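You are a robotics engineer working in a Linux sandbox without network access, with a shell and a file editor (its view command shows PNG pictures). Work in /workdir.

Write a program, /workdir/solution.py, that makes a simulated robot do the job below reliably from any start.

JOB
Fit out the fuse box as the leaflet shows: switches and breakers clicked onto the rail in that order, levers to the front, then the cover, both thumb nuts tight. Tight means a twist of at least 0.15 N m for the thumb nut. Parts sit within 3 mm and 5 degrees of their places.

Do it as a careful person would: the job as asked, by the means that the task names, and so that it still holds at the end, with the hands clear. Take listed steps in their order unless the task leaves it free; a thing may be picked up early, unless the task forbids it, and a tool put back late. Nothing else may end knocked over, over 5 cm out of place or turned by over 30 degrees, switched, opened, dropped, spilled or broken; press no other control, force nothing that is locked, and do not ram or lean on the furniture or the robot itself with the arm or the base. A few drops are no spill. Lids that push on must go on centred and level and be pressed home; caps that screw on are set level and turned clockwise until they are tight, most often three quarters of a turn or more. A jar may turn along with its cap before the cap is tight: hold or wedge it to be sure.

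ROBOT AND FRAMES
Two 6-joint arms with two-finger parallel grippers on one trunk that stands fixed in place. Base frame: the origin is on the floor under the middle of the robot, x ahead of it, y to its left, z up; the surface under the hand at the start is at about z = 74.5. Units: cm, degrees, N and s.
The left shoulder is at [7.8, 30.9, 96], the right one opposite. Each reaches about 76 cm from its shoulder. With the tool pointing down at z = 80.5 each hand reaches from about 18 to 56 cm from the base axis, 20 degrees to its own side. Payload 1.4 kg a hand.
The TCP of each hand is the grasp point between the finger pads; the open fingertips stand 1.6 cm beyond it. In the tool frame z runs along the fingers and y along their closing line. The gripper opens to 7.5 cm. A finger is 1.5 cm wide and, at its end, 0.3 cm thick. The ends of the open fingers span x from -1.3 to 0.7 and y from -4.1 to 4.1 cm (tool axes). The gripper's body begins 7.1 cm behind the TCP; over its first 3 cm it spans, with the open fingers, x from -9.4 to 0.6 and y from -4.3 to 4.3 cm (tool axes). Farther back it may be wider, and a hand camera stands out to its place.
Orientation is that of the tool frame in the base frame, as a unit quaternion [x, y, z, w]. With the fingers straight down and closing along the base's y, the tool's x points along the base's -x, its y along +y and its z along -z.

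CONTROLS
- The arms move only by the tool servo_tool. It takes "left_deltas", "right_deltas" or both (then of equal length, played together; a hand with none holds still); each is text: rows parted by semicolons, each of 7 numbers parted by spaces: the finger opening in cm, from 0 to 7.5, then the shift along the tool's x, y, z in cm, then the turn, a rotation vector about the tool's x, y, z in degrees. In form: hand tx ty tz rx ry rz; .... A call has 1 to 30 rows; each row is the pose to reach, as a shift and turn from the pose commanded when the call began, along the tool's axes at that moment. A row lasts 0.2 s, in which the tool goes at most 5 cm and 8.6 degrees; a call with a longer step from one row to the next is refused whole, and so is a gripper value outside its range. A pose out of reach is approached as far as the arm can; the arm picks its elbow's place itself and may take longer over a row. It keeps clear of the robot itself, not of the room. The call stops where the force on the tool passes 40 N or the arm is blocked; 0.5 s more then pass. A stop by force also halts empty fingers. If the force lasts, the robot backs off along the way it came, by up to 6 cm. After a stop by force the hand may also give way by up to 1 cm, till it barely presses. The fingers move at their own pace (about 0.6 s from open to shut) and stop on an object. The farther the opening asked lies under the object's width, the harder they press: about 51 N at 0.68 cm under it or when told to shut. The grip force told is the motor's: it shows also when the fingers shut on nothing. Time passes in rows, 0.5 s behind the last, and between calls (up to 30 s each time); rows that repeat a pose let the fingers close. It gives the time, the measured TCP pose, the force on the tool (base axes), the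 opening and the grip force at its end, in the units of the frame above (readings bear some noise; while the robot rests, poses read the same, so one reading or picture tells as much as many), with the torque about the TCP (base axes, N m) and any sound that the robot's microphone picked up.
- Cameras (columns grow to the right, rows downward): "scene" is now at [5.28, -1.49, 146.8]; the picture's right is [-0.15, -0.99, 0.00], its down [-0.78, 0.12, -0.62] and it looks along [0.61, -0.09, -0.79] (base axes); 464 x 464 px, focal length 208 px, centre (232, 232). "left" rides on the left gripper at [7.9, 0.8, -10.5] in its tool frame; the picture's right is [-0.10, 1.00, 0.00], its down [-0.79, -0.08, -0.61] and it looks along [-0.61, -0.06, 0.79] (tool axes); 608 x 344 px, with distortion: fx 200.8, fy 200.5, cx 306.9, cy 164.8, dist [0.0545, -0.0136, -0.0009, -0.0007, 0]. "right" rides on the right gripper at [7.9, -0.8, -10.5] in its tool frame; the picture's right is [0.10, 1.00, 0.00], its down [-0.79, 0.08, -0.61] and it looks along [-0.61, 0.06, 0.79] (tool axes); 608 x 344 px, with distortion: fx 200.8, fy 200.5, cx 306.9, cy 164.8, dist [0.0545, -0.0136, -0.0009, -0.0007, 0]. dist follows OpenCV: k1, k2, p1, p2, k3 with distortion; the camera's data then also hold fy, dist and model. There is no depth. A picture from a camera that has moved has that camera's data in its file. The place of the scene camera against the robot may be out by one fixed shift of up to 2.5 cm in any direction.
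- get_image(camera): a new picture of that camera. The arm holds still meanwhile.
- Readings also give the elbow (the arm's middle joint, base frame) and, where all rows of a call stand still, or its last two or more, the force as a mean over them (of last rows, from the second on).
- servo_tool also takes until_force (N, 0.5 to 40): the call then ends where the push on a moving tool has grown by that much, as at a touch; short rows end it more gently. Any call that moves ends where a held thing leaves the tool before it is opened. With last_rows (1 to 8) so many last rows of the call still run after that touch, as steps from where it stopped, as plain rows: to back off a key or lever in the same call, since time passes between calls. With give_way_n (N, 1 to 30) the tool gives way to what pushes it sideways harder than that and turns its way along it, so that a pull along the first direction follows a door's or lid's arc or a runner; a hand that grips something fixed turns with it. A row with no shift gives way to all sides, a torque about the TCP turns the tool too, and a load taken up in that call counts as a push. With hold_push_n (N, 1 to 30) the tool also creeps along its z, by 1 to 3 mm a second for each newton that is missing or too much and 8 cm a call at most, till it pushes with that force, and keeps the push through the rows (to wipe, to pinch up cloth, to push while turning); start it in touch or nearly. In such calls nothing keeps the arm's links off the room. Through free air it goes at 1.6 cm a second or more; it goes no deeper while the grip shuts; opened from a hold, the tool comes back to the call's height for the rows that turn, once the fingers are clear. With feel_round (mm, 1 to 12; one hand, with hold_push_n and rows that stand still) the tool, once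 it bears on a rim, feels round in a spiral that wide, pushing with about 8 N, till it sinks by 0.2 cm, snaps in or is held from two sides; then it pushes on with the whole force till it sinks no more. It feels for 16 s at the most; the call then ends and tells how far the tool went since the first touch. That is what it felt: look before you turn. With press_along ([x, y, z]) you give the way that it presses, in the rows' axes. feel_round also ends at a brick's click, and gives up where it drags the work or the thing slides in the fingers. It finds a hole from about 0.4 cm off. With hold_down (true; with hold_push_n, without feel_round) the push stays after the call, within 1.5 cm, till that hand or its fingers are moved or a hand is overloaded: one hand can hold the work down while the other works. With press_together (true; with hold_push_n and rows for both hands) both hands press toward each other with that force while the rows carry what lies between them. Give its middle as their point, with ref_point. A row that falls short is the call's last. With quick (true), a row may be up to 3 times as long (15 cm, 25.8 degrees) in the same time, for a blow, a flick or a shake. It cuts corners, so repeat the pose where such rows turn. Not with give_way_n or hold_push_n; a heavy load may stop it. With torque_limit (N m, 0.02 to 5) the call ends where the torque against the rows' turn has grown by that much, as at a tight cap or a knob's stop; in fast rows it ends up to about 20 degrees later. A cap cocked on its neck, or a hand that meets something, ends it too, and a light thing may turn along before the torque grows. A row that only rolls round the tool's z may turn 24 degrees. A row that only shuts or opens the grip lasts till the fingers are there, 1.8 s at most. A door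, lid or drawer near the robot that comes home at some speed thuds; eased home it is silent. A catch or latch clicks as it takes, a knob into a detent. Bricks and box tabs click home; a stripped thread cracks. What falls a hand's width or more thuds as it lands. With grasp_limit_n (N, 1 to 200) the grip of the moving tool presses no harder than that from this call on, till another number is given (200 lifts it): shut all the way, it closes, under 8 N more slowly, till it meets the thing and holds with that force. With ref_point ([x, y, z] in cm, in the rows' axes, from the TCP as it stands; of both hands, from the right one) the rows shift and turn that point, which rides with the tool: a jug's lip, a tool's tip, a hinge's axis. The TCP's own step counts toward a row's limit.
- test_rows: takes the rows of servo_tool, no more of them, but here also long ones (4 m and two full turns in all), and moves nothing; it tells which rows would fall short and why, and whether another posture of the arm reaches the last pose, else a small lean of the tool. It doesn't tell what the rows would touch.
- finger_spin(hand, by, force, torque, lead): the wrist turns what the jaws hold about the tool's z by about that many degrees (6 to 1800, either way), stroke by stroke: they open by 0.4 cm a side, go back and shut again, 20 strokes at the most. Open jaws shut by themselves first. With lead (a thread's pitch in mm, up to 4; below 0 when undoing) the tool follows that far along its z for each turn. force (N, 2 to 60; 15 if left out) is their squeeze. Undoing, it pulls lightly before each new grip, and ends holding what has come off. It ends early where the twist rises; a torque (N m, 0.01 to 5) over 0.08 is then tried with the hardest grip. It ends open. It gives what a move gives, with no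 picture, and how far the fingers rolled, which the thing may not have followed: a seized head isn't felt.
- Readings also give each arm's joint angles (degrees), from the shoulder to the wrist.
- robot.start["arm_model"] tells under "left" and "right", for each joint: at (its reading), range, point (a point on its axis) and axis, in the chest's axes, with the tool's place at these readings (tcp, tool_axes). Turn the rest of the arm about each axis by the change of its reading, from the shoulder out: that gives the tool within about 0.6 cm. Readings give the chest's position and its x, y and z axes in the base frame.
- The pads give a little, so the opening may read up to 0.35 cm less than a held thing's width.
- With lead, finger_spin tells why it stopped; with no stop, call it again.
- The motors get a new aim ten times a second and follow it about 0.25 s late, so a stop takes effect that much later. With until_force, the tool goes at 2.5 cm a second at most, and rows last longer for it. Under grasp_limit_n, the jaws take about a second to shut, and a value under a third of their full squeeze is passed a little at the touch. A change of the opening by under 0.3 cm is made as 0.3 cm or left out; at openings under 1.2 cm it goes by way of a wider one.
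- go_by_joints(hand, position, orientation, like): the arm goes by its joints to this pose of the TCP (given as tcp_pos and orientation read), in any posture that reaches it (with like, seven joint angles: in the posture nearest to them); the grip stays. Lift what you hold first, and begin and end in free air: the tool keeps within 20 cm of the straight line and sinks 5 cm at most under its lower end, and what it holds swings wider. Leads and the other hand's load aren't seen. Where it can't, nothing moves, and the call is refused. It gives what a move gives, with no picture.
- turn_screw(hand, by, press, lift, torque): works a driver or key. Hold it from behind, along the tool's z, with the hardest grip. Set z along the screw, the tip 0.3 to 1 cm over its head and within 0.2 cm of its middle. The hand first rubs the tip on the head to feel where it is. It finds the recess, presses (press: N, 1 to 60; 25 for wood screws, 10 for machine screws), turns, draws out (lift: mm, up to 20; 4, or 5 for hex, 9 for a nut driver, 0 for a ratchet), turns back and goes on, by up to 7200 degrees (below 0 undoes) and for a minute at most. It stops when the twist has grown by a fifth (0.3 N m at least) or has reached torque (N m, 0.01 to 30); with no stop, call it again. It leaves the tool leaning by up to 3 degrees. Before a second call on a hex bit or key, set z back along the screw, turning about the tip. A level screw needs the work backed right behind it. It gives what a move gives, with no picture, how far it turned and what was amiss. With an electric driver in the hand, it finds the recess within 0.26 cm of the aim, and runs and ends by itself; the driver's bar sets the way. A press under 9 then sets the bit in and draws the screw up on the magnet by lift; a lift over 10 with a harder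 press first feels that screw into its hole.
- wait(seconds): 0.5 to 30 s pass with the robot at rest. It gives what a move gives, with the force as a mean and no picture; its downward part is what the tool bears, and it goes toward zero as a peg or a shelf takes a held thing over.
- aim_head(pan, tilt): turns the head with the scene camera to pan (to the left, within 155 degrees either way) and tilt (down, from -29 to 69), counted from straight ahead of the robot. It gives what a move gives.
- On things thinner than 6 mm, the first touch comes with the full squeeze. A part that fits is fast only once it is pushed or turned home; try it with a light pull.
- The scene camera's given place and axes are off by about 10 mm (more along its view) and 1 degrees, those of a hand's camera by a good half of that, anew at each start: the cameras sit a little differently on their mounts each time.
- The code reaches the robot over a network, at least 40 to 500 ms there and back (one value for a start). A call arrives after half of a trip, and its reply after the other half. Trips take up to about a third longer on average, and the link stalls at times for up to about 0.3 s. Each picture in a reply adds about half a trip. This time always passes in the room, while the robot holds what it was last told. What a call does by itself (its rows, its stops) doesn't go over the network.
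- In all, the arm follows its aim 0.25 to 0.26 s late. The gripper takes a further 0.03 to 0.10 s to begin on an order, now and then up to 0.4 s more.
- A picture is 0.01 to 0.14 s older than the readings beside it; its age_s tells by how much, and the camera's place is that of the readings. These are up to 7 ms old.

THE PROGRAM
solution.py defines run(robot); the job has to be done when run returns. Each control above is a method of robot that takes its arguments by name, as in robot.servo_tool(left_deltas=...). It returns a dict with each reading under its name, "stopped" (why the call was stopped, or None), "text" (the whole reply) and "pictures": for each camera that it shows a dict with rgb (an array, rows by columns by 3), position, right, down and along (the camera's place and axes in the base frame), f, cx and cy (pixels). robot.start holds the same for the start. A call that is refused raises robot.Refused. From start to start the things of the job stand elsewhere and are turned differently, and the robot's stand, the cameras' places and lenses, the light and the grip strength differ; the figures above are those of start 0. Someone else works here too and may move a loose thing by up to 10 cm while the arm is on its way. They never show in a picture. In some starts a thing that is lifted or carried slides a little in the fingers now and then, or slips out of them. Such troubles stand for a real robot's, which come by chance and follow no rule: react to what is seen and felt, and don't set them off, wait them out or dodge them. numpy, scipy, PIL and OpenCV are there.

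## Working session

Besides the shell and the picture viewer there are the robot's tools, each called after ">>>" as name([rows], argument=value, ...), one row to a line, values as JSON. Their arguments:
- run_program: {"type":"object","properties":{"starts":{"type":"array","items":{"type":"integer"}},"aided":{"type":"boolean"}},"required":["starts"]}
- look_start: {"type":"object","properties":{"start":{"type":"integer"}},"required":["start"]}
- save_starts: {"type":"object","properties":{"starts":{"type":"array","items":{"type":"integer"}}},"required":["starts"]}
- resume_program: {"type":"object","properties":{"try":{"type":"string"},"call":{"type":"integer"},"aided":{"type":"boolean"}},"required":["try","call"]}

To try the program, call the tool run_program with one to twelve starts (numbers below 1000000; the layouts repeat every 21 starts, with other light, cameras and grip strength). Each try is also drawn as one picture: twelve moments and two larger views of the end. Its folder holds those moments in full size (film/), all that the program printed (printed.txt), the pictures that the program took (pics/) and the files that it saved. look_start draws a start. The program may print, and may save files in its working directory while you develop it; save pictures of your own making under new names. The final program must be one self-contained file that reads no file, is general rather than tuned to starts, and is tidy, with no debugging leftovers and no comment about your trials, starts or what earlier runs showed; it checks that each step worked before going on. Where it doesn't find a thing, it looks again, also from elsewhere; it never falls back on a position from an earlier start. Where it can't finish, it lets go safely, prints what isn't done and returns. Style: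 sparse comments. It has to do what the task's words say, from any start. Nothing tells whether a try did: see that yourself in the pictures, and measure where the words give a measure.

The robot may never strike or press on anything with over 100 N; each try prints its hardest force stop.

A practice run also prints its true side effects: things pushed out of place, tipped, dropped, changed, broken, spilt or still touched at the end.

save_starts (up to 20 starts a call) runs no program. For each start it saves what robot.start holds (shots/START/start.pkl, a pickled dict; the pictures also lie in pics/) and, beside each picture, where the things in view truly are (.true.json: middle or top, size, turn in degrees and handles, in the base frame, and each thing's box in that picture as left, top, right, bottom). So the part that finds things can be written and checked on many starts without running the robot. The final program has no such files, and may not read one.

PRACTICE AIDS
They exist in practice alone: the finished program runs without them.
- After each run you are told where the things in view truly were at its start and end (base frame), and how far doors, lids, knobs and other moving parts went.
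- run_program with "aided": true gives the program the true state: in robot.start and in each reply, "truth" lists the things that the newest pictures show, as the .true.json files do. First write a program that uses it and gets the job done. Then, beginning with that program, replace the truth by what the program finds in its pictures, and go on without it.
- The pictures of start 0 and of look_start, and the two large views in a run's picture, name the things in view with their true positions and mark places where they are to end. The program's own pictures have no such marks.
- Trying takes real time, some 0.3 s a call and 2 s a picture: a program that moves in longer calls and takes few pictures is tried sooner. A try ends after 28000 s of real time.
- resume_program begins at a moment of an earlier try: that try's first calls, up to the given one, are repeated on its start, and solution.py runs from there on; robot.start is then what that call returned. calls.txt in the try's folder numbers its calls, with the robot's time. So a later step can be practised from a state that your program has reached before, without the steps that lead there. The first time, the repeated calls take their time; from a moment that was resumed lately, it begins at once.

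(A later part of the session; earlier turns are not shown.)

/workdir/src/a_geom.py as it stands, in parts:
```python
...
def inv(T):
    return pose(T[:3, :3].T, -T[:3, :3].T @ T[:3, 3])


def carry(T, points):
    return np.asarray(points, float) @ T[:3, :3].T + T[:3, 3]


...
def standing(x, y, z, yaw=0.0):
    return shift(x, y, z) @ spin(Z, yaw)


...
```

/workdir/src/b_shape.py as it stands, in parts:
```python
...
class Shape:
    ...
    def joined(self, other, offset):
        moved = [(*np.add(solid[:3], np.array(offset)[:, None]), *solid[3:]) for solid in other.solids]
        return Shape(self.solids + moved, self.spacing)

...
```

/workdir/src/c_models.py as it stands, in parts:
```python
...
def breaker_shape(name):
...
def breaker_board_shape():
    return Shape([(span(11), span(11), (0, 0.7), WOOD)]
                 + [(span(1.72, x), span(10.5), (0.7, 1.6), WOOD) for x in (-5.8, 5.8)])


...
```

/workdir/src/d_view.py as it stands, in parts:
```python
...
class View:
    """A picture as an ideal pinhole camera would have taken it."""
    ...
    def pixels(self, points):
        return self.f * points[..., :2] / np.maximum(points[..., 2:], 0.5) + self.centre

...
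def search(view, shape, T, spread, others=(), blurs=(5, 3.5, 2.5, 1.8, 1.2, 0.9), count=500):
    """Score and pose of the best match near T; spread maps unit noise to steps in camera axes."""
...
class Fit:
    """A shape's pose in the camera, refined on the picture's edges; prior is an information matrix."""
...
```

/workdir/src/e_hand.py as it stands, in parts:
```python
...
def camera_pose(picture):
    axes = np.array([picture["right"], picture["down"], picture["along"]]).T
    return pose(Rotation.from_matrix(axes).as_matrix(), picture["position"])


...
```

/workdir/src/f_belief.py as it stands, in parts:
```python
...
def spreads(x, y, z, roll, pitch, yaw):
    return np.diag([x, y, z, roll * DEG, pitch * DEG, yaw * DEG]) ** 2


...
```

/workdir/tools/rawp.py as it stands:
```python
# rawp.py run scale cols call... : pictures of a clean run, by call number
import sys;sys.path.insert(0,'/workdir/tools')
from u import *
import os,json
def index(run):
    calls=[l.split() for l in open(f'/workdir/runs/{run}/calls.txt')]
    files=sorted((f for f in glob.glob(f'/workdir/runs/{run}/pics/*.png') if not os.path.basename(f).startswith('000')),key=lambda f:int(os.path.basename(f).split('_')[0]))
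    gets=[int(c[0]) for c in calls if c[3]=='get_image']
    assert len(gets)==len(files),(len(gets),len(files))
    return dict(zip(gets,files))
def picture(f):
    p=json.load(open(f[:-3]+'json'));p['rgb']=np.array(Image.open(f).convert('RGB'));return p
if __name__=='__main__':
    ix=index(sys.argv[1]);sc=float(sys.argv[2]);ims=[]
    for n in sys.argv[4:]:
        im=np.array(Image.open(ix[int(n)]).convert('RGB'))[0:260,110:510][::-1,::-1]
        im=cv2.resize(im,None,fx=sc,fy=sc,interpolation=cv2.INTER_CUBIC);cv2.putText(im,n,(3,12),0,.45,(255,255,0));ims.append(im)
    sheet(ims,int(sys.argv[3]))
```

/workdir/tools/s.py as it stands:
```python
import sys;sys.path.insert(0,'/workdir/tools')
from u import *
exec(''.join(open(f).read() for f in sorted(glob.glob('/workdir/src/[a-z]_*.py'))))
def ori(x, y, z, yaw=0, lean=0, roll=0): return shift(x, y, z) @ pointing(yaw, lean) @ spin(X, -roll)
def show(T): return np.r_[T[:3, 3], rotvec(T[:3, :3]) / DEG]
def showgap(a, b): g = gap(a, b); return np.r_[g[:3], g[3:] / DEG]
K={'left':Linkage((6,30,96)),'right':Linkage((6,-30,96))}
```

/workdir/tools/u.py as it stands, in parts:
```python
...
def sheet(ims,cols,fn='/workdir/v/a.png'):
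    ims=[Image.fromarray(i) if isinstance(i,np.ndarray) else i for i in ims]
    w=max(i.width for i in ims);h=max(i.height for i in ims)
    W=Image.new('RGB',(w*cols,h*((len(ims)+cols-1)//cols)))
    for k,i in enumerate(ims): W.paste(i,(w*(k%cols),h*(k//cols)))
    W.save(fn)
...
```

View /workdir/v/a.png

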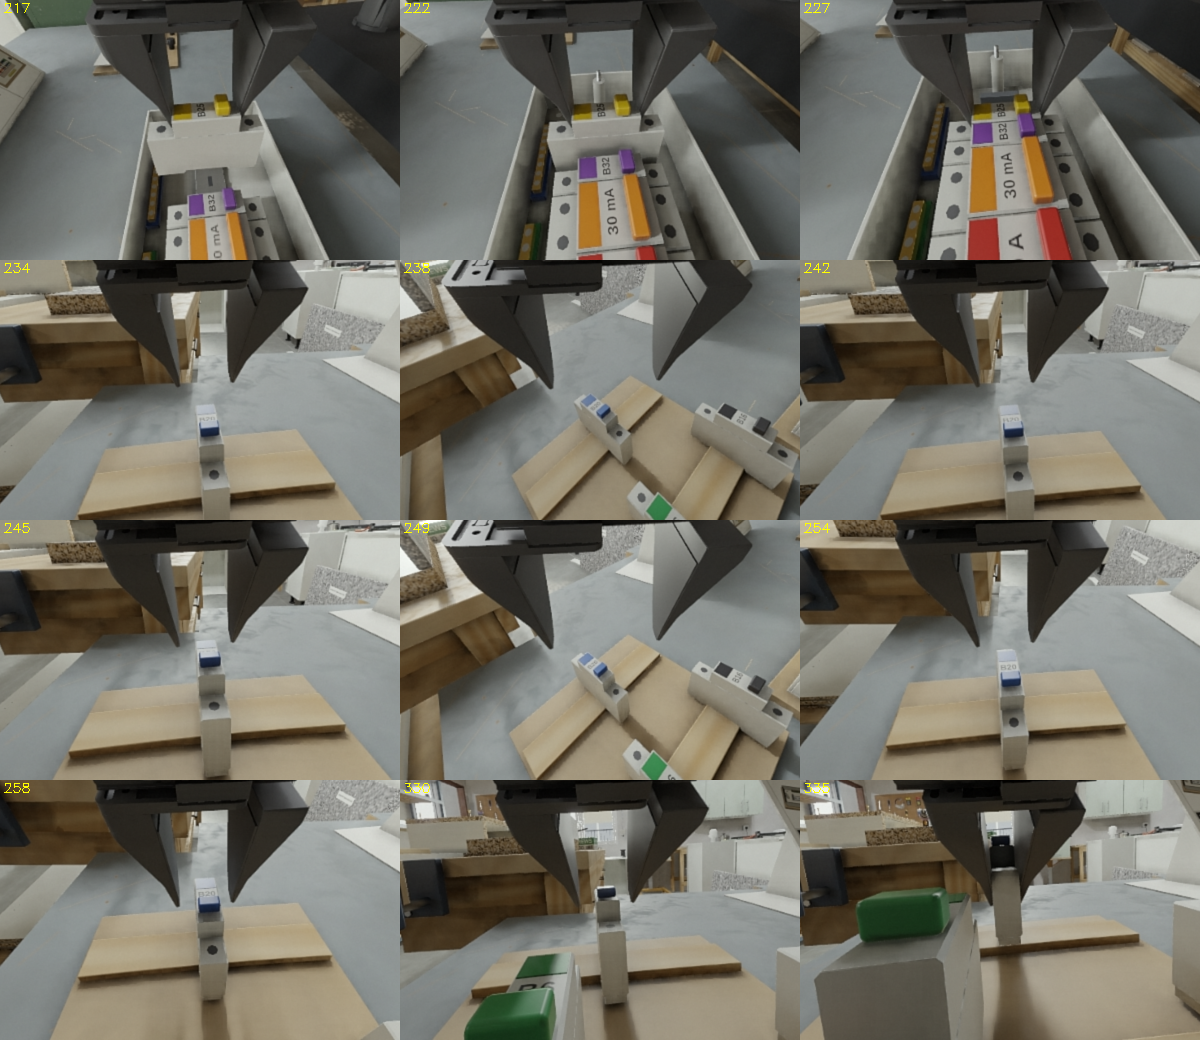

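```bash
cd /workdir && cat src/e_hand.py src/f_belief.py src/j_plan.py
```

```text
# Corners of a finger's outline in the tool frame, y counted from the pad, and samples per edge.
FINGER = np.array([[0.6, 2.49, -5.2], [0.53, 2.08, -4.0], [0.49, 0.73, -0.66], [0.55, 0.31, 1.6], [0.82, -0.07, 1.62],
                   [-0.66, -0.035, 1.63], [-2.79, 0.07, -0.6], [-4.44, 0.195, -2.4]])
FINGER_SAMPLES = (3, 12, 6, 1, 2, 8, 8)


class Fingers(Outline):
    def __init__(self, opening):
        points, directions = [], []
        for side in (1, -1):
            corners = (FINGER + Y * opening / 2) * (1, side, 1)
            for a, b, n in zip(corners, corners[1:], FINGER_SAMPLES):
                points.append(np.linspace(a, b, n + 2)[1:-1])
                directions.append(np.tile(unit(b - a) * side, (n, 1)))
        self.points, self.directions = np.vstack(points), np.vstack(directions)
        self.sure = self.worth = np.ones(len(self.points), bool)
        self.step = np.tile(X, (len(self.points), 1))


def camera_pose(picture):
    axes = np.array([picture["right"], picture["down"], picture["along"]]).T
    return pose(Rotation.from_matrix(axes).as_matrix(), picture["position"])


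class HandCamera:
    """Finds from the fingers' outlines where the tool lies in the camera's frame."""
    PRIOR = np.diag(1 / np.array([0.4, 0.4, 0.7] + [0.6 * DEG] * 3) ** 2)

    def __init__(self, picture, read, opening):
        self.nominal = self.tool = inv(camera_pose(picture)) @ read
        self.samples = []
        self.calibrate(picture, opening)

    def calibrate(self, picture, opening):
        self.samples.append((View(picture), Fingers(opening)))
        random, T = np.random.default_rng(0), self.nominal.copy()
        for blur, width in ((4, 0.6), (2.5, 0.25), (1.5, 0.1)):
            places = T[:3, 3] + width * random.normal(size=(1500, 3)) * (1, 1, 1.5)
            turns = np.tile(T[:3, :3], (len(places), 1, 1))
            T[:3, 3] = places[np.argmax(sum(fingers.scores(view, turns, places, blur) for view, fingers in self.samples))]
        for reach in (4, 3, 3, 2, 2, 1.5, 1.5):
            slopes, offset, weight = map(np.concatenate, zip(*(f.match(view, T, reach) for view, f in self.samples)))
            weighted = slopes.T * weight * robust(offset, 1.2 * reach) * 4 / np.sqrt(len(self.samples))
            T = nudged(T, np.linalg.solve(weighted @ slopes + self.PRIOR,
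                                          weighted @ offset + self.PRIOR @ gap(T, self.nominal)))
        self.tool = T
        for view, _ in self.samples:
            view.blurs.clear()

    def view(self, picture, opening):
        view = View(picture)
        blade = np.vstack([FINGER[:3], FINGER[6:], [(0.8, 0, -0.6), (0.8, 0, -6), (-9, 0.3, -4.5), (-9, 2.5, -6)]])
        for side, part in itertools.product((1, -1), (blade, FINGER[2:7])):
            view.hide(carry(self.tool, (part + Y * opening / 2) * (1, side, 1)), 3)
        half = max(5.0, opening / 2 + 2.6)
        view.hide(carry(self.tool, list(itertools.product((-9.4, 0.7), (-half, half), (-11, -5.2)))), 3)
        return view


# ---------------------------------------------------------------- what is known, and how well

def spreads(x, y, z, roll, pitch, yaw):
    return np.diag([x, y, z, roll * DEG, pitch * DEG, yaw * DEG]) ** 2


MODEL_ERROR = spreads(0.02, 0.02, 0.02, 0.1, 0.1, 0.1)


def both(turn):
    return np.kron(np.eye(2), turn)


def lever(offset):
    """Maps a step of a body about one point to its step about another, offset from the first."""
    return np.block([[np.eye(3), np.cross(np.eye(3), offset).T], [np.zeros((3, 3)), np.eye(3)]])


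class Belief:
    """A Kalman filter over the things' poses and the errors of the arms' readings."""

    def __init__(self):
        self.members, self.cov = [], np.zeros((0, 0))

    def reset(self, member, cov):
        if member not in self.members:
            member.slot = slice(len(self.cov), len(self.cov) + len(cov))
            self.members.append(member)
            self.cov = np.pad(self.cov, (0, len(cov)))
        self.fade(member.slot, 0, cov)

    def fade(self, slot, kept, noise):
        self.cov[slot] *= kept
        self.cov[:, slot] *= kept
        self.cov[slot, slot] += noise

    def slopes(self, *parts):
        rows = np.zeros((6, len(self.cov)))
        for member, block in parts:
            rows[:, member.slot] = block
        return rows

    def update(self, rows, pull, information):
        gain = self.cov @ rows.T @ np.linalg.inv(np.eye(6) + information @ (rows @ self.cov @ rows.T + MODEL_ERROR))
        self.cov = self.cov - gain @ information @ rows @ self.cov
        self.cov = (self.cov + self.cov.T) / 2
        for member in self.members:
            member.correct(gain[member.slot] @ pull)


class Thing:
    """T is its pose in the base frame or, while an arm holds it, in that arm's tool frame.

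    It is told by a patch of a tint, about patch wide, at the point mark. Besides standing it may lie in some turns.
    """

    def __init__(self, name, shape, grips=(), weight=0.0, tint=None, mark=(0, 0, 0), patch=0.8, turns=()):
        self.name, self.shape, self.grips, self.weight = name, shape, grips, weight
        self.tint, self.mark, self.patch = tint, np.array(mark, float), patch
        self.stances = [shift(z=-carry(turn, shape.skin)[:, 2].min()) @ turn for turn in (np.eye(4), *turns)]
        self.stances = [shift(*-carry(T, shape.middle)[:2]) @ T for T in self.stances]
        self.T = self.holder = self.grip = self.last_seen = None

    def correct(self, step):
        if self.T is not None:
            self.T = nudged(self.T, step)

    @property
    def place(self):
        return self.holder.tool @ self.T if self.holder else self.T

    @property
    def middle(self):
        return carry(self.place, self.shape.middle)


# ---------------------------------------------------------------- choosing grips

def way_in(tool):
    """The upward direction between the fingers, along which they come and go."""
    return unit(Z - tool[2, 1] * tool[:3, 1])


def raised(tool, height):
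    return shift(*height * way_in(tool)) @ tool


def free_spots(bench, thing):
    """A few spots with room for a thing, the best first."""
    if thing is bench.cover:
        return [carry(bench.tray.T, COVER_ON_BOARD)]
    sides = [board.T[1, 3] for board in (bench.rack, bench.tray)]
    spots = np.array(list(itertools.product(range(28, 52, 3), np.arange(min(sides), max(sides) + 9, 3), [TABLE_Z])))
    room = bench.room(spots + 0.7 * Z, 10, thing)
    needed = min(np.ptp(thing.shape.skin, axis=0).max() / 2 + 1, room.max())
    merit = np.where(room >= needed, room, -np.inf)
    merit -= 0.04 * np.linalg.norm(spots - thing.middle, axis=1) + 0.05 * (spots[:, 0] - 39) ** 2
    chosen = []
    while len(chosen) < 5 and merit.max() > -np.inf:
        chosen.append(spots[merit.argmax()])
        merit[np.linalg.norm(spots - chosen[-1], axis=1) < 12] = -np.inf
    return chosen


class Plan:
    """The cheapest chain of grips, with rests on the table between them, that brings a part to one of its goals."""
    START, REGRIP = 0, 4.0

    def __init__(self, bench, thing, goals):
        self.bench, self.thing, self.first_rest = bench, thing, 1 + len(goals)
        self.holds = [(arm, grip) for arm in bench.arms for grip in thing.grips]
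        if thing.holder:
            self.holds.append((thing.holder, Grip(inv(thing.T), thing.grip.width, 0, thing.grip.final)))
        yaws = [yaw_of(bench.tray.T)] if thing is bench.cover else range(0, 360, 20)
        # An upended part may need the shakier stances too: a breaker on end, a nut let go aslant.
        upended = tilt_of(thing.place) > 120 or thing in bench.breakers and abs(thing.place[2, 0]) > 0.7
        stances = thing.stances[:2 + upended if thing in bench.nuts else 3 + 2 * upended]
        rests = [standing(*spot, yaw) @ stance for spot in free_spots(bench, thing) for stance in stances for yaw in yaws]
        self.poses = np.array([thing.place] + goals + rests)
        self.costs = self.rough_costs()
        self.costs[1:self.first_rest, [not grip.final for _, grip in self.holds]] = np.inf
        if thing.holder:
            slid, turned = apart(thing.grip.T @ shift(*PAD), inv(thing.T) @ shift(*PAD))
            self.costs[1:self.first_rest, -1] += 3 * self.REGRIP * (slid > 0.8 or turned > 25)
        self.openings = {}
        while True:
            chain = self.cheapest()
            untried = [link for link in chain if link not in self.openings]
            if not untried:
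                break
            if len(self.openings) > 1500:
                raise Setback(f"no free way to grip the {thing.name}")
            for link in untried:
                self.weigh(*link)
        self.arm, self.grip = self.holds[chain[0][1]]
        self.opening = self.openings[chain[0]]
        stop = chain[0 if thing.holder else 1][0]
        self.next_pose, self.arrives = self.poses[stop], stop < self.first_rest

    def rough_costs(self):
        """Cost of each hold at each pose, by reach, lean, the table and what has just gone wrong."""
        costs = np.empty((len(self.poses), len(self.holds)))
        for k, (arm, grip) in enumerate(self.holds):
            tools = self.poses @ grip.T
            tools[self.START] = self.poses[self.START] @ grip.taking
            points, extra = hand_points(round(grip.width + 1, 1))
            lowest = (tools[:, 2, :3] @ points.T - extra).min(1) + tools[:, 2, 3] - TABLE_Z
            margin = np.minimum(arm.links.margin(tools), arm.links.margin(shift(z=2.5) @ tools) + 0.3)
            cost = grip.cost + np.maximum(2.2 - margin, 0) ** 2 + 1.5 * (1 + tools[:, 2, 2])
            cost += np.abs(arm.links.joints(tools)[:, 4:]).sum(1) / 400
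            for T in self.bench.mishaps:
                cost += 2 * np.maximum(1 - np.linalg.norm((tools - T) * (1.2, 1.2, 1.2, 0.06), axis=(1, 2)), 0)
            costs[:, k] = np.where((lowest > 0.02) & (margin > 0.6) & (np.abs(tools[:, 2, 1]) < 0.75), cost, np.inf)
        return costs

    def cheapest(self):
        """Pairs of pose and hold, in the order in which they come."""
        onward, rests = np.full(len(self.poses), np.inf), slice(self.first_rest, None)
        onward[1:self.first_rest] = 0
        usable = len(self.holds) - bool(self.thing.holder)
        for _ in range(4):
            holding = (self.costs + onward[:, None]).min(0)
            onward[rests] = self.REGRIP + (self.costs[rests] + holding)[:, :usable].min(1)
        chain, stop, hold = [], self.START, usable
        while onward[stop] > 0:
            if chain or not self.thing.holder:
                hold = (self.costs[stop] + holding)[:usable].argmin()
                chain.append((stop, hold))
            stop = (self.costs[:, hold] + onward).argmin()
            chain.append((stop, hold))
            if len(chain) > 10 or np.isinf(onward[stop] + sum(self.costs[link] for link in chain)):
                raise Setback(f"the {self.thing.name} can't be gripped where it is")
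        return chain

    def weigh(self, stop, hold):
        """Picks the opening, and adds what it costs that things are near or, as a last resort, get brushed."""
        grip = self.holds[hold][1]
        tool = self.poses[stop] @ (grip.taking if stop == self.START else grip.T)
        tools = [raised(tool, height) for height in (0, 0.7, 1.5, 2.5, 4)]
        shut = self.bench.clearance(tools, grip.width, [self.thing])
        choices = []
        for play in (1.0, 0.7, 0.4):
            opening = min(grip.width + 2 * play, 7.5)
            choices.append((min(self.bench.clearance(tools, opening, [self.thing]), play - 0.2), opening))
        room, self.openings[stop, hold] = max(choices)
        room = min(room, shut)
        if room > 0.02:
            self.costs[stop, hold] += 6 * max(0.3 - room, 0)
        else:
            self.costs[stop, hold] += 15 - 30 * room if stop == self.START and room > -0.4 else np.inf
```

```bash
cd /workdir && cat src/g_arm.py src/i_move.py src/i_search.py
```

```text
# ---------------------------------------------------------------- arms

UPPER_ARM, FOREARM, ELBOW_BEND = 26.4, 25.224, 13.76
WRIST = np.array([-4.4, 0, -16.63])
JOINT_RANGES = np.array([[-100, 100], [-40, 118], [24, 168], [-87, 87], [-80, 80], [-117, 117]])
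EMPTY = 0.6
STIFFNESS = np.array([8000, 8000, 8000, 1000, 1000, 1000]) * DEG  # N cm per degree


class Linkage:
    """Kinematics of one arm, with angles in degrees, counted alike on both sides."""

    def __init__(self, base):
        self.base = np.asarray(base, float)

    def frames(self, q):
        """The tool's pose, and a point and the axis of each joint."""
        links = ((self.base, Z, q[0]), (2 * X, Y, q[1]), (UPPER_ARM * Z, Y, q[2] - ELBOW_BEND),
                 (FOREARM * Z, Y, q[3] + ELBOW_BEND), (7.4 * Z, -X, q[4]), ((0, 0, 0), -Z, q[5]))
        T, points, axes = np.eye(4), [], []
        for offset, axis, angle in links:
            T = T @ shift(*offset) @ spin(axis, angle)
            points.append(T[:3, 3])
            axes.append(T[:3, :3] @ axis)
        return T @ shift(*-WRIST), np.array(points), np.array(axes)

    def joints(self, T):
        """Joint angles for one or many tool poses; beyond reach the elbow's angle goes on falling."""
        x, z = T[..., :3, 0], T[..., :3, 2]
        wrist = T[..., :3, 3] + T[..., :3, :3] @ WRIST - self.base
        out = unit(wrist * (1, 1, 0))
        pitch = np.arctan2((z * out).sum(-1), z[..., 2]) % (2 * np.pi)
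        sin, cos = np.sin(pitch), np.cos(pitch)
        r, h = (wrist * out).sum(-1) - 2 - 7.4 * sin, wrist[..., 2] - 7.4 * cos
        stretch = (r ** 2 + h ** 2 - UPPER_ARM ** 2 - FOREARM ** 2) / (2 * UPPER_ARM * FOREARM)
        bend = np.arccos(np.clip(stretch, -1, 1))
        lift = np.arctan2(r, h) - np.arctan2(FOREARM * np.sin(bend), UPPER_ARM + FOREARM * np.cos(bend))
        elbow = bend + ELBOW_BEND * DEG
        hinge = sin[..., None] * Z - cos[..., None] * out
        twist = np.arctan2((np.cross(hinge, x) * z).sum(-1), -(hinge * x).sum(-1))
        return np.stack([np.arctan2(out[..., 1], out[..., 0]), lift, elbow - np.maximum(stretch - 1, 0),
                         pitch - lift - elbow, np.arcsin((z * np.cross(Z, out)).sum(-1)), twist], -1) / DEG

    def margin(self, T):
        """About how many cm of error the joints' ranges leave room for."""
        q = self.joints(T)
        return np.minimum((q - JOINT_RANGES[:, 0]) / (1, 1, 3, 1, 1, 1), JOINT_RANGES[:, 1] - q).min(-1) / 4

    def leaned(self, T, margin=1.0):
        """T with the fingers swung outward as far as it takes to reach it."""
        if self.margin(T) >= margin:
            return T
        side = unit(np.cross(T[:3, 3] + T[:3, :3] @ WRIST - self.base, Z))
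        tries = np.array([pose(rot(side * lean * DEG) @ T[:3, :3], T[:3, 3]) for lean in range(60)])
        return tries[np.argmax(np.minimum(self.margin(tries), margin))]

    def sweep(self, T, goal):
        """Poses on the way that the joints take by themselves."""
        q, to = self.joints(T), self.joints(goal)
        return [self.frames(angles)[0] for angles in np.linspace(q, to, int(np.abs(to - q).max() / 3) + 2)]

    def error_slopes(self, T):
        """How joint offsets (degrees) and sag under weight move the tool."""
        tool, points, axes = self.frames(self.joints(T))
        slopes = np.r_[np.cross(axes, tool[:3, 3] - points).T, axes.T] * DEG
        weights = ((1.5, points[1:3].mean(0), 1), (1, points[2:4].mean(0), 2), (0.5, points[4], 3),
                   (1, carry(tool, (-4, 0, -10)), 5))
        load = [sum(mass * np.cross(Z, at - points[j]) @ axes[j] for mass, at, link in weights if link >= j)
                for j in range(1, 5)]
        return np.c_[slopes, slopes[:, 1:5] * load / (80, 50, 10, 10)]


class Arm:
    ERRORS = np.diag([0.6, 1.2, 1.2, 3, 2.5, 3] + [0.7] * 4 + [0.5] * 3 + [0.1] * 3 + [0.4 * DEG] * 3) ** 2
    PLAY = spreads(0.08, 0.08, 0.06, 0.2, 0.2, 0.2)

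    def __init__(self, robot, side, belief):
        self.robot, self.side, self.belief, self.held, self.busy = robot, side, belief, None, True
        points = robot.start["arm_model"][side]["point"]
        self.links = Linkage(np.r_[points[0][:2], points[1][2]] + robot.start["chest position"])
        self.home_slopes = self.links.error_slopes(shift(*self.links.base + (30, 0, -6)) @ pointing())
        self.home_slopes[3:] = 0
        self.errors = np.zeros(len(self.ERRORS) + 6)
        belief.reset(self, block_diag(self.ERRORS, self.PLAY))
        self.read, self.heard = np.eye(4), ""
        self.note(robot.start)
        self.command, self.opening, self.trim = self.read, 7.5, np.zeros(3)
        self.camera = HandCamera(robot.start["pictures"][side], self.read, self.width)

    def note(self, reply):
        read = pose(Rotation.from_quat(reply[self.side + "_orientation"]).as_matrix(), reply[self.side + "_tcp_pos"])
        distance, angle = apart(self.read, read)
        kept = np.exp(-0.1 - distance / 8 - angle / 30)
        self.errors[-6:] *= kept
        self.belief.fade(slice(self.slot.stop - 6, self.slot.stop), kept, (1 - kept ** 2) * self.PLAY)
        self.reply, self.read = reply, read
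        self.heard += "".join(line for line in reply["text"].splitlines() if line.startswith("heard"))
        self.width = reply[self.side + "_grip_width"]

    def correct(self, step):
        self.errors += step

    def slopes(self, read):
        return np.c_[self.links.error_slopes(read) - self.home_slopes, np.eye(6, 3), both(read[:3, :3]), np.eye(6)]

    @property
    def tool(self):
        """Where the tool truly is."""
        return nudged(self.read, self.slopes(self.read) @ self.errors)

    def reading_for(self, tool):
        read = tool
        for _ in range(3):
            read = nudged(tool, -self.slopes(read) @ self.errors)
        return read

    @property
    def dropped(self):
        return self.held and (self.width < EMPTY or "left the tool" in (self.reply["stopped"] or ""))

    def play(self, commands, opening=None):
        self.opening = self.opening if opening is None else opening
        rows = [inv(self.command) @ T for T in commands[:30]]
        text = "; ".join(" ".join(f"{value:.4f}" for value in (self.opening, *T[:3, 3], *rotvec(T[:3, :3]) / DEG))
                         for T in rows)
        self.note(self.robot.servo_tool(**{self.side + "_deltas": text}))
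        fell_short = self.reply["stopped"] or "as far as the arm can" in self.reply["text"]
        self.command = self.read if fell_short else commands[len(rows) - 1]
        if self.reply["stopped"] or self.dropped:
            raise Setback(f"the {self.held.name} left the fingers" if self.dropped else self.reply["stopped"])
        if any(int(force) > 12 for force in re.findall(r"leant on .*?(\d+) N", self.reply["text"])):
            raise Setback("the arm touched something")
        if commands[30:]:
            self.play(self.steps(commands[30:31], 4.5) + commands[31:])

    def steps(self, commands, pace):
        """Evenly spaced rows along a chain of commands; long moves ease out."""
        chain = [self.command] + list(commands)
        lengths = [np.max(np.divide(apart(a, b), (pace, min(7.5, 3 * pace)))) + 1e-6 for a, b in zip(chain, chain[1:])]
        reached = np.r_[0, np.cumsum(lengths)]
        strides = np.cumsum([1] * (int(reached[-1]) + 1) + [0.7, 0.45, 0.2] * int(reached[-1] > 3 and pace >= 2))
        marks = np.interp(strides[:-1] / strides[-1], reached / reached[-1], range(len(chain)))
        return [nudged(chain[int(m)], gap(chain[int(m)], chain[int(m) + 1]) * (m % 1)) for m in marks] + chain[-1:]

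    def command_for(self, tool, force=(0, 0, 0), at=None):
        """The command under which the soft joints keep this pose while the tool bears its load and pushes."""
        read = self.links.leaned(shift(*self.trim) @ self.reading_for(tool), 0.1)
        if self.links.margin(read) < -0.3:
            raise Setback("a pose is out of reach")
        q = self.links.joints(read)
        _, points, axes = self.links.frames(q)
        torques = np.cross((tool[:3, 3] if at is None else at) - points, force)
        if self.held:
            middle = carry(tool @ self.held.T, self.held.shape.middle)
            torques = torques + np.cross(middle - points, self.held.weight * Z)
        q += (torques * axes).sum(1) / STIFFNESS
        return self.links.frames(np.clip(q, *JOINT_RANGES.T))[0]

    def move(self, *tools, force=(0, 0, 0), at=None, pace=1.5, rest=0, opening=None):
        rows = self.steps([self.command_for(tool, force, at) for tool in tools], pace)
        self.play(rows + rows[-1:] * rest, opening)

    def push(self, tool, forces, at=None, pace=1.5, rest=0):
        rows = self.steps([self.command_for(tool, force, at) for force in forces], pace)
        self.play(rows + rows[-1:] * rest)

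    def settle(self, tool, point=(0, 0, 0), within=0.12, tries=3):
        """Goes to a pose in free air and trims away what a point of the tool falls short by; tells the rest."""
        for left in range(tries, -1, -1):
            self.move(tool, rest=1)
            short = carry(tool, point) - carry(self.tool, point)
            if not left or not within < np.linalg.norm(short) < 1.5:
                return np.linalg.norm(short)
            self.trim = np.clip(self.trim + 0.8 * short, -0.9, 0.9)

    def fingers(self, opening):
        self.play([self.command] * 2, opening)

    def twist(self, degrees, torque, squeeze):
        """Turns a nut with the fingers; tells how far they rolled and whether the torque was reached."""
        self.note(self.robot.finger_spin(hand=self.side, by=degrees, force=squeeze, torque=torque, lead=0.8 * np.sign(degrees).item()))
        self.command, self.opening = self.read, min(self.width, 7.5)
        return self.reply.get("fingers rolled", 0), "torque asked" in (self.reply["stopped"] or "")


# ---------------------------------------------------------------- moving about

ABOVE_ALL = TABLE_Z + STUD_TOP


def ascent(links, T, height, leash):
    """Poses from T up to a height, and then inward to within leash of the middle of the arm's reach."""
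    poses = [shift(z=rise) @ T for rise in np.linspace(0, max(height - T[2, 3], 0), 6)]
    inward = (links.base + 28 * X - T[:3, 3])[:2]
    if np.linalg.norm(inward) > leash:
        poses.append(shift(*inward - leash * unit(inward)) @ poses[-1])
    return [links.leaned(step) for step in poses]


class Mover(Bench):
    def room(self, points, most, *but):
        bodies = self.fixtures + [(thing.shape, thing.place) for thing in self.known(*but)]
        return np.min([shape.distance(carry(inv(T), points), most) for shape, T in bodies], axis=0)

    def clearance(self, tools, opening, but=(), load=None, floor=TABLE_Z):
        """How far the hand and its load keep from the things, and above a floor."""
        points, extra = hand_points(round(opening, 1))
        if load:
            skin = carry(load.T, load.shape.skin[::3])
            points, extra = np.vstack([points, skin]), np.r_[extra, 0.05 * np.linalg.norm(skin, axis=1)]
        points = carry_each(np.array(tools), points).reshape(-1, 3)
        room = np.minimum(points[:, 2] - floor, self.room(points, 4, load, *but))
        return (room.reshape(-1, len(extra)) - extra).min()

    def travel(self, arm, goal, opening=None):
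        """Rises as far as the things in the way demand, crosses, and comes down to the goal."""
        for other in self.arms:
            if other is not arm and other.busy:
                self.park(other)
        arm.busy, arm.trim = True, np.zeros(3)
        start, goal = arm.tool, arm.links.leaned(goal)
        for leash, height in itertools.product((np.inf, 15), np.arange(min(start[2, 3], goal[2, 3]), TABLE_Z + 30, 2)):
            up, down = (ascent(arm.links, T, height, leash) for T in (start, goal))
            across = arm.links.sweep(up[-1], down[-1])
            if self.clearance(across, max(arm.width, opening or 0), load=arm.held, floor=ABOVE_ALL) > 1.8:
                break
        else:
            raise Setback("no free way for the arm")
        if apart(start, up[-1])[0] > 1:
            arm.move(*up[1:], pace=2)
        arm.move(*across, pace=3 if arm.held else 4, opening=opening)
        if apart(down[-1], goal)[0] > 0.01:
            arm.move(*down[::-1], pace=2)

    def park(self, arm):
        arm.busy = False
        self.travel(arm, shift(*arm.links.base * (1, 1.45, 1) + (19, 0, 1)) @ pointing(), None if arm.held else 7.5)
        arm.busy = False

    def vantage(self, arm, point, distance=24.0, turn=0.0, lean=0.0):
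        """A free tool pose from which the hand's camera sees a point clear of the fingers."""
        out = point - arm.links.base
        bearing = np.arctan2(out[1], out[0]) / DEG
        # Close to the robot its base would be in the way, so the camera looks from the side.
        turn = np.copysign(np.interp(point[0], (22, 32), (85 + abs(turn) / 4, abs(turn))), turn)
        for farther in range(0, 16, 2):
            point = np.r_[max(point[0], 18 + 1.2 * farther), point[1:]]
            aim = inv(arm.camera.tool)[:3, 3] + (distance + farther) * np.array([-0.33, 0, 0.94])
            tools = np.array([standing(*point, bearing) @ spin(Y, -more) @ pointing(turn - bearing / 2) @ shift(*-aim)
                              for more in sorted(range(-24, 60, 3), key=lambda more: abs(more - lean))])
            tool = tools[np.argmax(np.minimum(arm.links.margin(tools), 1.5))]
            if self.clearance([tool], 7.5, floor=ABOVE_ALL) > 2:
                break
        return tool

    def free_arm(self, point):
        return min((arm for arm in self.arms if not arm.held), key=lambda arm: np.linalg.norm(point - arm.links.base))


# ---------------------------------------------------------------- finding things

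CHANCE_MERIT = 0.75
LEANINGS = [shift(z=2) @ spin(axis, degrees) for axis in (X, Y) for degrees in (-60, -30, 30, 60)]


def patches(view, tint, size, others):
    """Rays to patches of a tint, the plainest first, leaving out those on the other bodies."""
    like = view.likeness[tint]
    peak = (cv2.GaussianBlur(like, (0, 0), 0.35 * size) - cv2.GaussianBlur(like, (0, 0), size)) * view.free
    v, u = np.nonzero((peak == cv2.dilate(peak, np.ones((2 * int(size) + 1,) * 2))) & (peak > 0.015))
    for pixel in np.c_[u, v][np.argsort(-peak[v, u])][:80]:
        around = view.rays(pixel + np.array(list(itertools.product((-3, 0, 3), repeat=2))))
        if np.abs(cast_all(others, around)[1] - TINTS.get(tint, 175)).max(1).min() > 40:
            yield around[4]


def alike(thing, T, other):
    """Whether two poses are much the same, a nut's turn about its own axis aside."""
    moved = carry(T, [(0, 0, 0), thing.mark]) - carry(other, [(0, 0, 0), thing.mark])
    return np.linalg.norm(moved[1]) < 1.2 and np.linalg.norm(moved[1] - moved[0]) < 0.6


class Finder(Mover):
    def leads(self, view, camera, thing):
        """Places of white blobs on the table that no known thing accounts for."""
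        if thing not in self.breakers:
            return []
        eye, others, places = inv(camera)[:3, 3], self.bodies(camera, thing), []
        for ray in patches(view, "white", view.f / 10, others):
            ray = ray @ camera[:3, :3]
            place = eye + ray * (TABLE_Z + 2.5 - eye[2]) / min(ray[2], -0.01)
            if ray[2] < -0.5 and np.abs(self.on_table(place) - place).max() < 4:
                places.append(place)
        return places

    def on_table(self, point):
        right, left = sorted(board.T[1, 3] for board in (self.rack, self.tray))
        return np.clip(point, (20, right - 14, TABLE_Z), (62, left + 14, np.inf))

    def hunches(self, view, camera, thing, point):
        """Batches of rough poses in the camera, each with its spread; the likelier batches come first."""
        def batch(marks, stances, anchor, vague):
            spread = np.sqrt(spreads(vague, vague, 0.1, 7, 7, 10))
            for (ray, floor), stance, yaw in itertools.islice(itertools.product(marks, stances, range(0, 360, 30)), 380):
                height = floor + carry(stance, anchor)[2]
                T = standing(*eye + ray * (height - eye[2]) / ray[2], yaw) @ pose(stance[:3, :3]) @ shift(*-anchor)
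                deeper = np.r_[3 * thing.shape.spacing * ray, 0, 0, 0]
                yield camera @ T, both(turn) @ lever(-T[:3, :3] @ anchor) @ np.c_[spread, deeper]

        turn, eye, others = camera[:3, :3], inv(camera)[:3, 3], self.bodies(camera, thing)
        if not thing.tint:
            yield [(camera @ shift(point[0] + x, point[1] + y, TABLE_Z), both(turn) @ np.sqrt(spreads(1.5, 1.5, 1.5, 6, 6, 8)))
                   for x, y in itertools.product(range(-12, 13, 2), repeat=2)]
            return
        marks = []
        for ray in patches(view, thing.tint, thing.patch * view.f / np.linalg.norm(point - eye), others):
            depth, ray = cast_all(others, ray[None])[0][0], ray @ turn
            if ray[2] < -0.2 and np.linalg.norm(eye + ray * (point - eye)[2] / ray[2] - point) < 20:
                floor = max(eye[2] + depth * ray[2], TABLE_Z)
                marks += [(unit(ray), floor)] + [(unit(ray), TABLE_Z + 1)] * int(floor > TABLE_Z + 3)
        for stances in (thing.stances[:1], thing.stances[1:5], LEANINGS, thing.stances[5:]):
            yield batch(marks, stances, thing.mark, 0.15 * thing.patch + 0.15)
        blobs = [(unit(lead - eye), TABLE_Z) for lead in self.leads(view, camera, thing) if np.linalg.norm(lead - point) < 15]
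        for stance in thing.stances:
            yield batch(blobs[:2], [stance], carry(inv(stance), 1.6 * carry(stance, thing.shape.middle)), 0.9)

    def weighed(self, view, camera, thing, T, hunch, spread):
        """The fit near T, with little merit if the tint is wrong, and none if the thing would be inside another."""
        others = self.bodies(camera, thing)
        _, T = search(view, thing.shape, T, 0.4 * spread, others, (2.5, 1.8, 1.2, 0.9), 60)
        fit = Fit(view, thing.shape, T, others, np.linalg.inv(spread @ spread.T), hunch)
        fit.merit *= np.exp(-fit.surprise / 120)
        if thing.tint:
            points = carry(fit.T, [thing.mark] + [thing.shape.middle] * (thing in self.breakers))
            fit.merit *= min(shape.distance(carry(inv(at), points), 1).min() for shape, at in others) > 0.15
            hidden = (cast_all([(thing.shape, fit.T)], points[:1])[1] == WHITE).all() and thing in self.breakers
            fit.merit *= 1 if hidden or view.sample(view.pixels(points[:1]), view.likeness[thing.tint]) > 0.05 else 0.4
        return fit

    def guesses(self, view, camera, thing, point):
        """The likeliest poses of a thing that lies somewhere round a point."""
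        fits, enough = [], 1 if thing in self.nuts else 0.74
        for batch in self.hunches(view, camera, thing, point):
            rough = [(*search(view, thing.shape, T, spread, (), (4, 2.5, 2.1), 45), T, spread) for T, spread in batch]
            rough.sort(key=lambda found: -found[0])
            fits += [self.weighed(view, camera, thing, *found[1:]) for found in rough[:30 if thing.tint else 8]]
            fits = sorted((fit for fit in fits if fit.merit > CHANCE_MERIT), key=lambda fit: -fit.merit)
            if fits and fits[0].quality > enough:
                break
            enough = 0.7
        return [inv(camera) @ fit.T for fit in fits]

    def ranked(self, thing, poses, sights):
        """Distinct poses with what each picture has to say for them, the best first."""
        ranking = []
        for T in poses:
            if len(ranking) < 8 and not any(alike(thing, T, other) for other, _ in ranking):
                spread, votes = lever(-T[:3, :3] @ thing.shape.middle) @ np.sqrt(spreads(0.5, 0.5, 0.3, 3, 3, 3)), []
                for view, camera in sights:
                    turned = both(camera[:3, :3]) @ spread
                    _, near = search(view, thing.shape, camera @ T, turned, (), (4, 2.5, 2.1), 200)
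                    fit = self.weighed(view, camera, thing, near, camera @ T, turned)
                    votes.append((fit.merit - CHANCE_MERIT) * min(1, fit.count / 40))
                ranking.append((inv(camera) @ fit.T if votes[-1] > 0 else T, np.array(votes)))
        return sorted((entry for entry in ranking if entry[1].sum() > 0), key=lambda entry: -entry[1].sum())

    def adopt(self, arm, view, camera, thing, ranking):
        """Takes the best pose for true if two pictures agree on it and it has no close rival."""
        T, votes = ranking[0]
        rivals = [against.sum() for other, against in ranking
                  if not alike(thing, T, other) and np.linalg.norm((T - other)[:3] @ np.r_[thing.shape.middle, 1]) < 2]
        lead = votes.sum() - max(rivals + [2 if thing in self.nuts else 0]) * (len(votes) < 4)
        if (votes > 0.15).sum() < 2 or votes[-1] < 0.15 or lead < 0.6:
            return False
        if thing.tint:
            self.put(thing, T, spreads(1, 1, 1, 6, 6, 6))
        else:
            self.put(thing, standing(*T[:2, 3], TABLE_Z, yaw_of(T)), spreads(4, 4, 0.03, 0.1, 0.1, 8))
        if not self.track(arm, view, thing, camera @ T):
            thing.T = None
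        return thing.T is not None

    def level(self, thing):
        """What seems to stand nearly level does stand level, and what nearly touches the table does touch it."""
        for stance in thing.stances[:1 if thing in self.nuts else None]:
            up = (thing.T @ inv(stance))[:3, 2]
            if up[2] > np.cos((10 if thing in self.nuts else 3.5) * DEG):
                information = spreads(0, 0, 0, 1, 1, 0) / (0.6 * DEG) ** 4
                pull = information @ np.r_[0, 0, 0, np.cross(up, Z)]
                self.belief.update(self.belief.slopes((thing, np.eye(6))), pull, information)
        foot = min(carry(thing.T, thing.shape.skin), key=lambda point: point[2])
        if abs(foot[2] - TABLE_Z) < 0.75 and self.room(foot[None], 1, thing) > 0.3:
            information = spreads(0, 0, 1 / 0.08, 0, 0, 0)
            rows = self.belief.slopes((thing, lever(foot - thing.T[:3, 3])))
            self.belief.update(rows, information[2] * (TABLE_Z - foot[2]), information)

    def find(self, point, *things, arm=None, looks=30):
        """Looks for things from one side after another, round a point first and then all over the table."""
        right, left = sorted(board.T[1, 3] for board in (self.rack, self.tray))
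        spots = itertools.product((22, 33, 44, 55), np.linspace(right - 3, left + 3, 6), [TABLE_Z + 2])
        spots = [point] * 2 + sorted(map(np.array, spots), key=lambda spot: np.linalg.norm(spot - point)) * 2
        sights, leads, visited, rankings = [], [], [], {thing: [] for thing in things}
        for thing in things:
            thing.T = None
        for turn, lean in itertools.islice(itertools.cycle(((-30, 10), (30, 10), (0, 25), (-60, 0), (60, 0))), looks):
            hints = [carry(T, thing.shape.middle) for thing in rankings for T, votes in rankings[thing][:1] if votes.sum() > 0.45]
            hints = [hint for hint in hints if np.linalg.norm(hint - hints[0]) < 20]
            fresh = [lead for lead in leads if (np.linalg.norm(np.array(visited) - lead, axis=1) < 6).sum() < 2]
            spot = self.on_table(np.mean(hints, axis=0) if hints else (fresh or spots).pop(0))
            visited.append(spot)
            looker = arm or self.free_arm(spot)
            self.travel(looker, self.vantage(looker, spot, 20 if things[0] in self.nuts else 26, turn, lean), 7.5)
            view = self.picture(looker)
            unseen = [mark for mark in self.landmarks(spot) if things[0].tint and not self.track(looker, view, mark)]
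            sights = sights[-3:] + [(view, looker.camera.tool @ inv(looker.tool))]
            for thing in list(rankings):
                poses = [T for T, _ in rankings[thing][:4]]
                rankings[thing] = self.ranked(thing, poses + self.guesses(*sights[-1], thing, spot), sights)
                if rankings[thing] and self.adopt(looker, *sights[-1], thing, rankings[thing]):
                    del rankings[thing]
            for mark in unseen:
                self.track(looker, view, mark)
            leads = self.leads(*sights[-1], *things) if len(things) == 1 else []
            if not rankings:
                for thing in things:
                    self.level(thing)
                return
        raise Setback("not found: " + ", ".join(thing.name for thing in rankings))

    def overview(self, pan):
        """Rough poses of the box and the two boards, which stand side by side, from the head's camera."""
        self.robot.aim_head(pan=pan, tilt=52)
        picture = self.robot.get_image(camera="scene")["pictures"]["scene"]
        view, camera = View(picture), inv(camera_pose(picture))
        spread = both(camera[:3, :3]) @ np.sqrt(spreads(2.5, 2.5, 0.5, 0, 0, 7))

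        def best_near(shape, y):
            score, T = max((search(view, shape, camera @ shift(x, y, TABLE_Z), spread, (), (2.5, 2.1, 1.2), 80)
                            for x in range(34, 66, 5)), key=lambda found: found[0])
            return score, inv(camera) @ T

        shapes = self.box.shape, self.rack.shape, self.tray.shape.joined(self.cover.shape, COVER_ON_BOARD)
        layouts = itertools.product(*([best_near(shape, y) for y in range(-70, 71, 5)] for shape in shapes))
        layouts = [layout for layout in layouts if np.diff(np.sort([T[1, 3] for _, T in layout])).min() > 24]
        best = max(layouts, key=lambda layout: sum(score for score, _ in layout))
        return [standing(*T[:2, 3], TABLE_Z, yaw_of(T)) for _, T in best]
```

```bash
cd /workdir && cat > tools/glare.py <<'EOF'
exec(open('/workdir/tools/s.py').read())
from rawp import index,picture
ix=index('023_start42');shape=breaker_shape('blue');rack=breaker_board_shape()
TB=standing(59.3,24.8,75.65,6);TR=standing(53.6,24.2,74.5,6)
ims=[]
for n in (234,242,245,254,258,266,269,278,282,290,293,302,306,315,318,327,330):
    p=picture(ix[n]);v=View(p);cam=inv(camera_pose(p))
    j=shape.joined(rack,(inv(TB)@TR)[:3,3])
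    s,T=search(v,j,cam@TB,np.sqrt(spreads(1.2,1.2,1.2,4,4,4)),(),count=1500)
    T=Fit(v,j,T).T
    f=Fit(v,shape,T,[(rack,T@inv(TB)@TR)],np.linalg.inv(spreads(.15,.15,.15,.6,.6,.6)))
    o=f.outline
    print(n,'q %.2f count %d'%(f.quality,f.count),'sure %d hit %.2f'%(o.sure.sum(),f.hits[o.sure].mean()),'other %d hit %.2f'%((~o.sure).sum(),f.hits[~o.sure].mean()))
    if n in (234,245,258,293):
        sc=4;im=cv2.resize(np.clip(v.image,0,255).astype(np.uint8),None,fx=sc,fy=sc,interpolation=cv2.INTER_CUBIC)
        for (x,y),h,s in zip((v.pixels(carry(f.T,o.points))+.5)*sc-.5,f.hits,o.sure):
            cv2.circle(im,(int(x),int(y)),1,((0,255,0) if s else (0,200,255)) if h else ((255,0,0) if s else (255,0,255)),-1)
        ims.append(np.ascontiguousarray(im[0:180*sc,270*sc:335*sc][::-1,::-1]))
sheet(ims,4)
EOF
python3 tools/glare.py
```

```text
234 q 0.59 count 75 sure 59 hit 0.53 other 33 hit 0.82
242 q 0.68 count 73 sure 56 hit 0.62 other 35 hit 0.86
245 q 0.51 count 89 sure 72 hit 0.44 other 34 hit 0.76
254 q 0.62 count 89 sure 70 hit 0.57 other 38 hit 0.82
258 q 0.42 count 93 sure 83 hit 0.39 other 21 hit 0.67
266 q 0.60 count 74 sure 57 hit 0.56 other 35 hit 0.74
269 q 0.46 count 94 sure 82 hit 0.41 other 24 hit 0.75
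278 q 0.63 count 86 sure 68 hit 0.56 other 37 hit 0.89
282 q 0.37 count 95 sure 86 hit 0.33 other 18 hit 0.78
290 q 0.67 count 74 sure 56 hit 0.61 other 36 hit 0.86
293 q 0.43 count 94 sure 82 hit 0.38 other 24 hit 0.79
302 q 0.63 count 88 sure 69 hit 0.55 other 39 hit 0.90
306 q 0.43 count 91 sure 79 hit 0.39 other 25 hit 0.64
315 q 0.66 count 74 sure 57 hit 0.60 other 35 hit 0.86
318 q 0.42 count 93 sure 82 hit 0.37 other 23 hit 0.83
327 q 0.62 count 69 sure 48 hit 0.54 other 43 hit 0.79
330 q 0.57 count 58 sure 40 hit 0.42 other 36 hit 0.89
```

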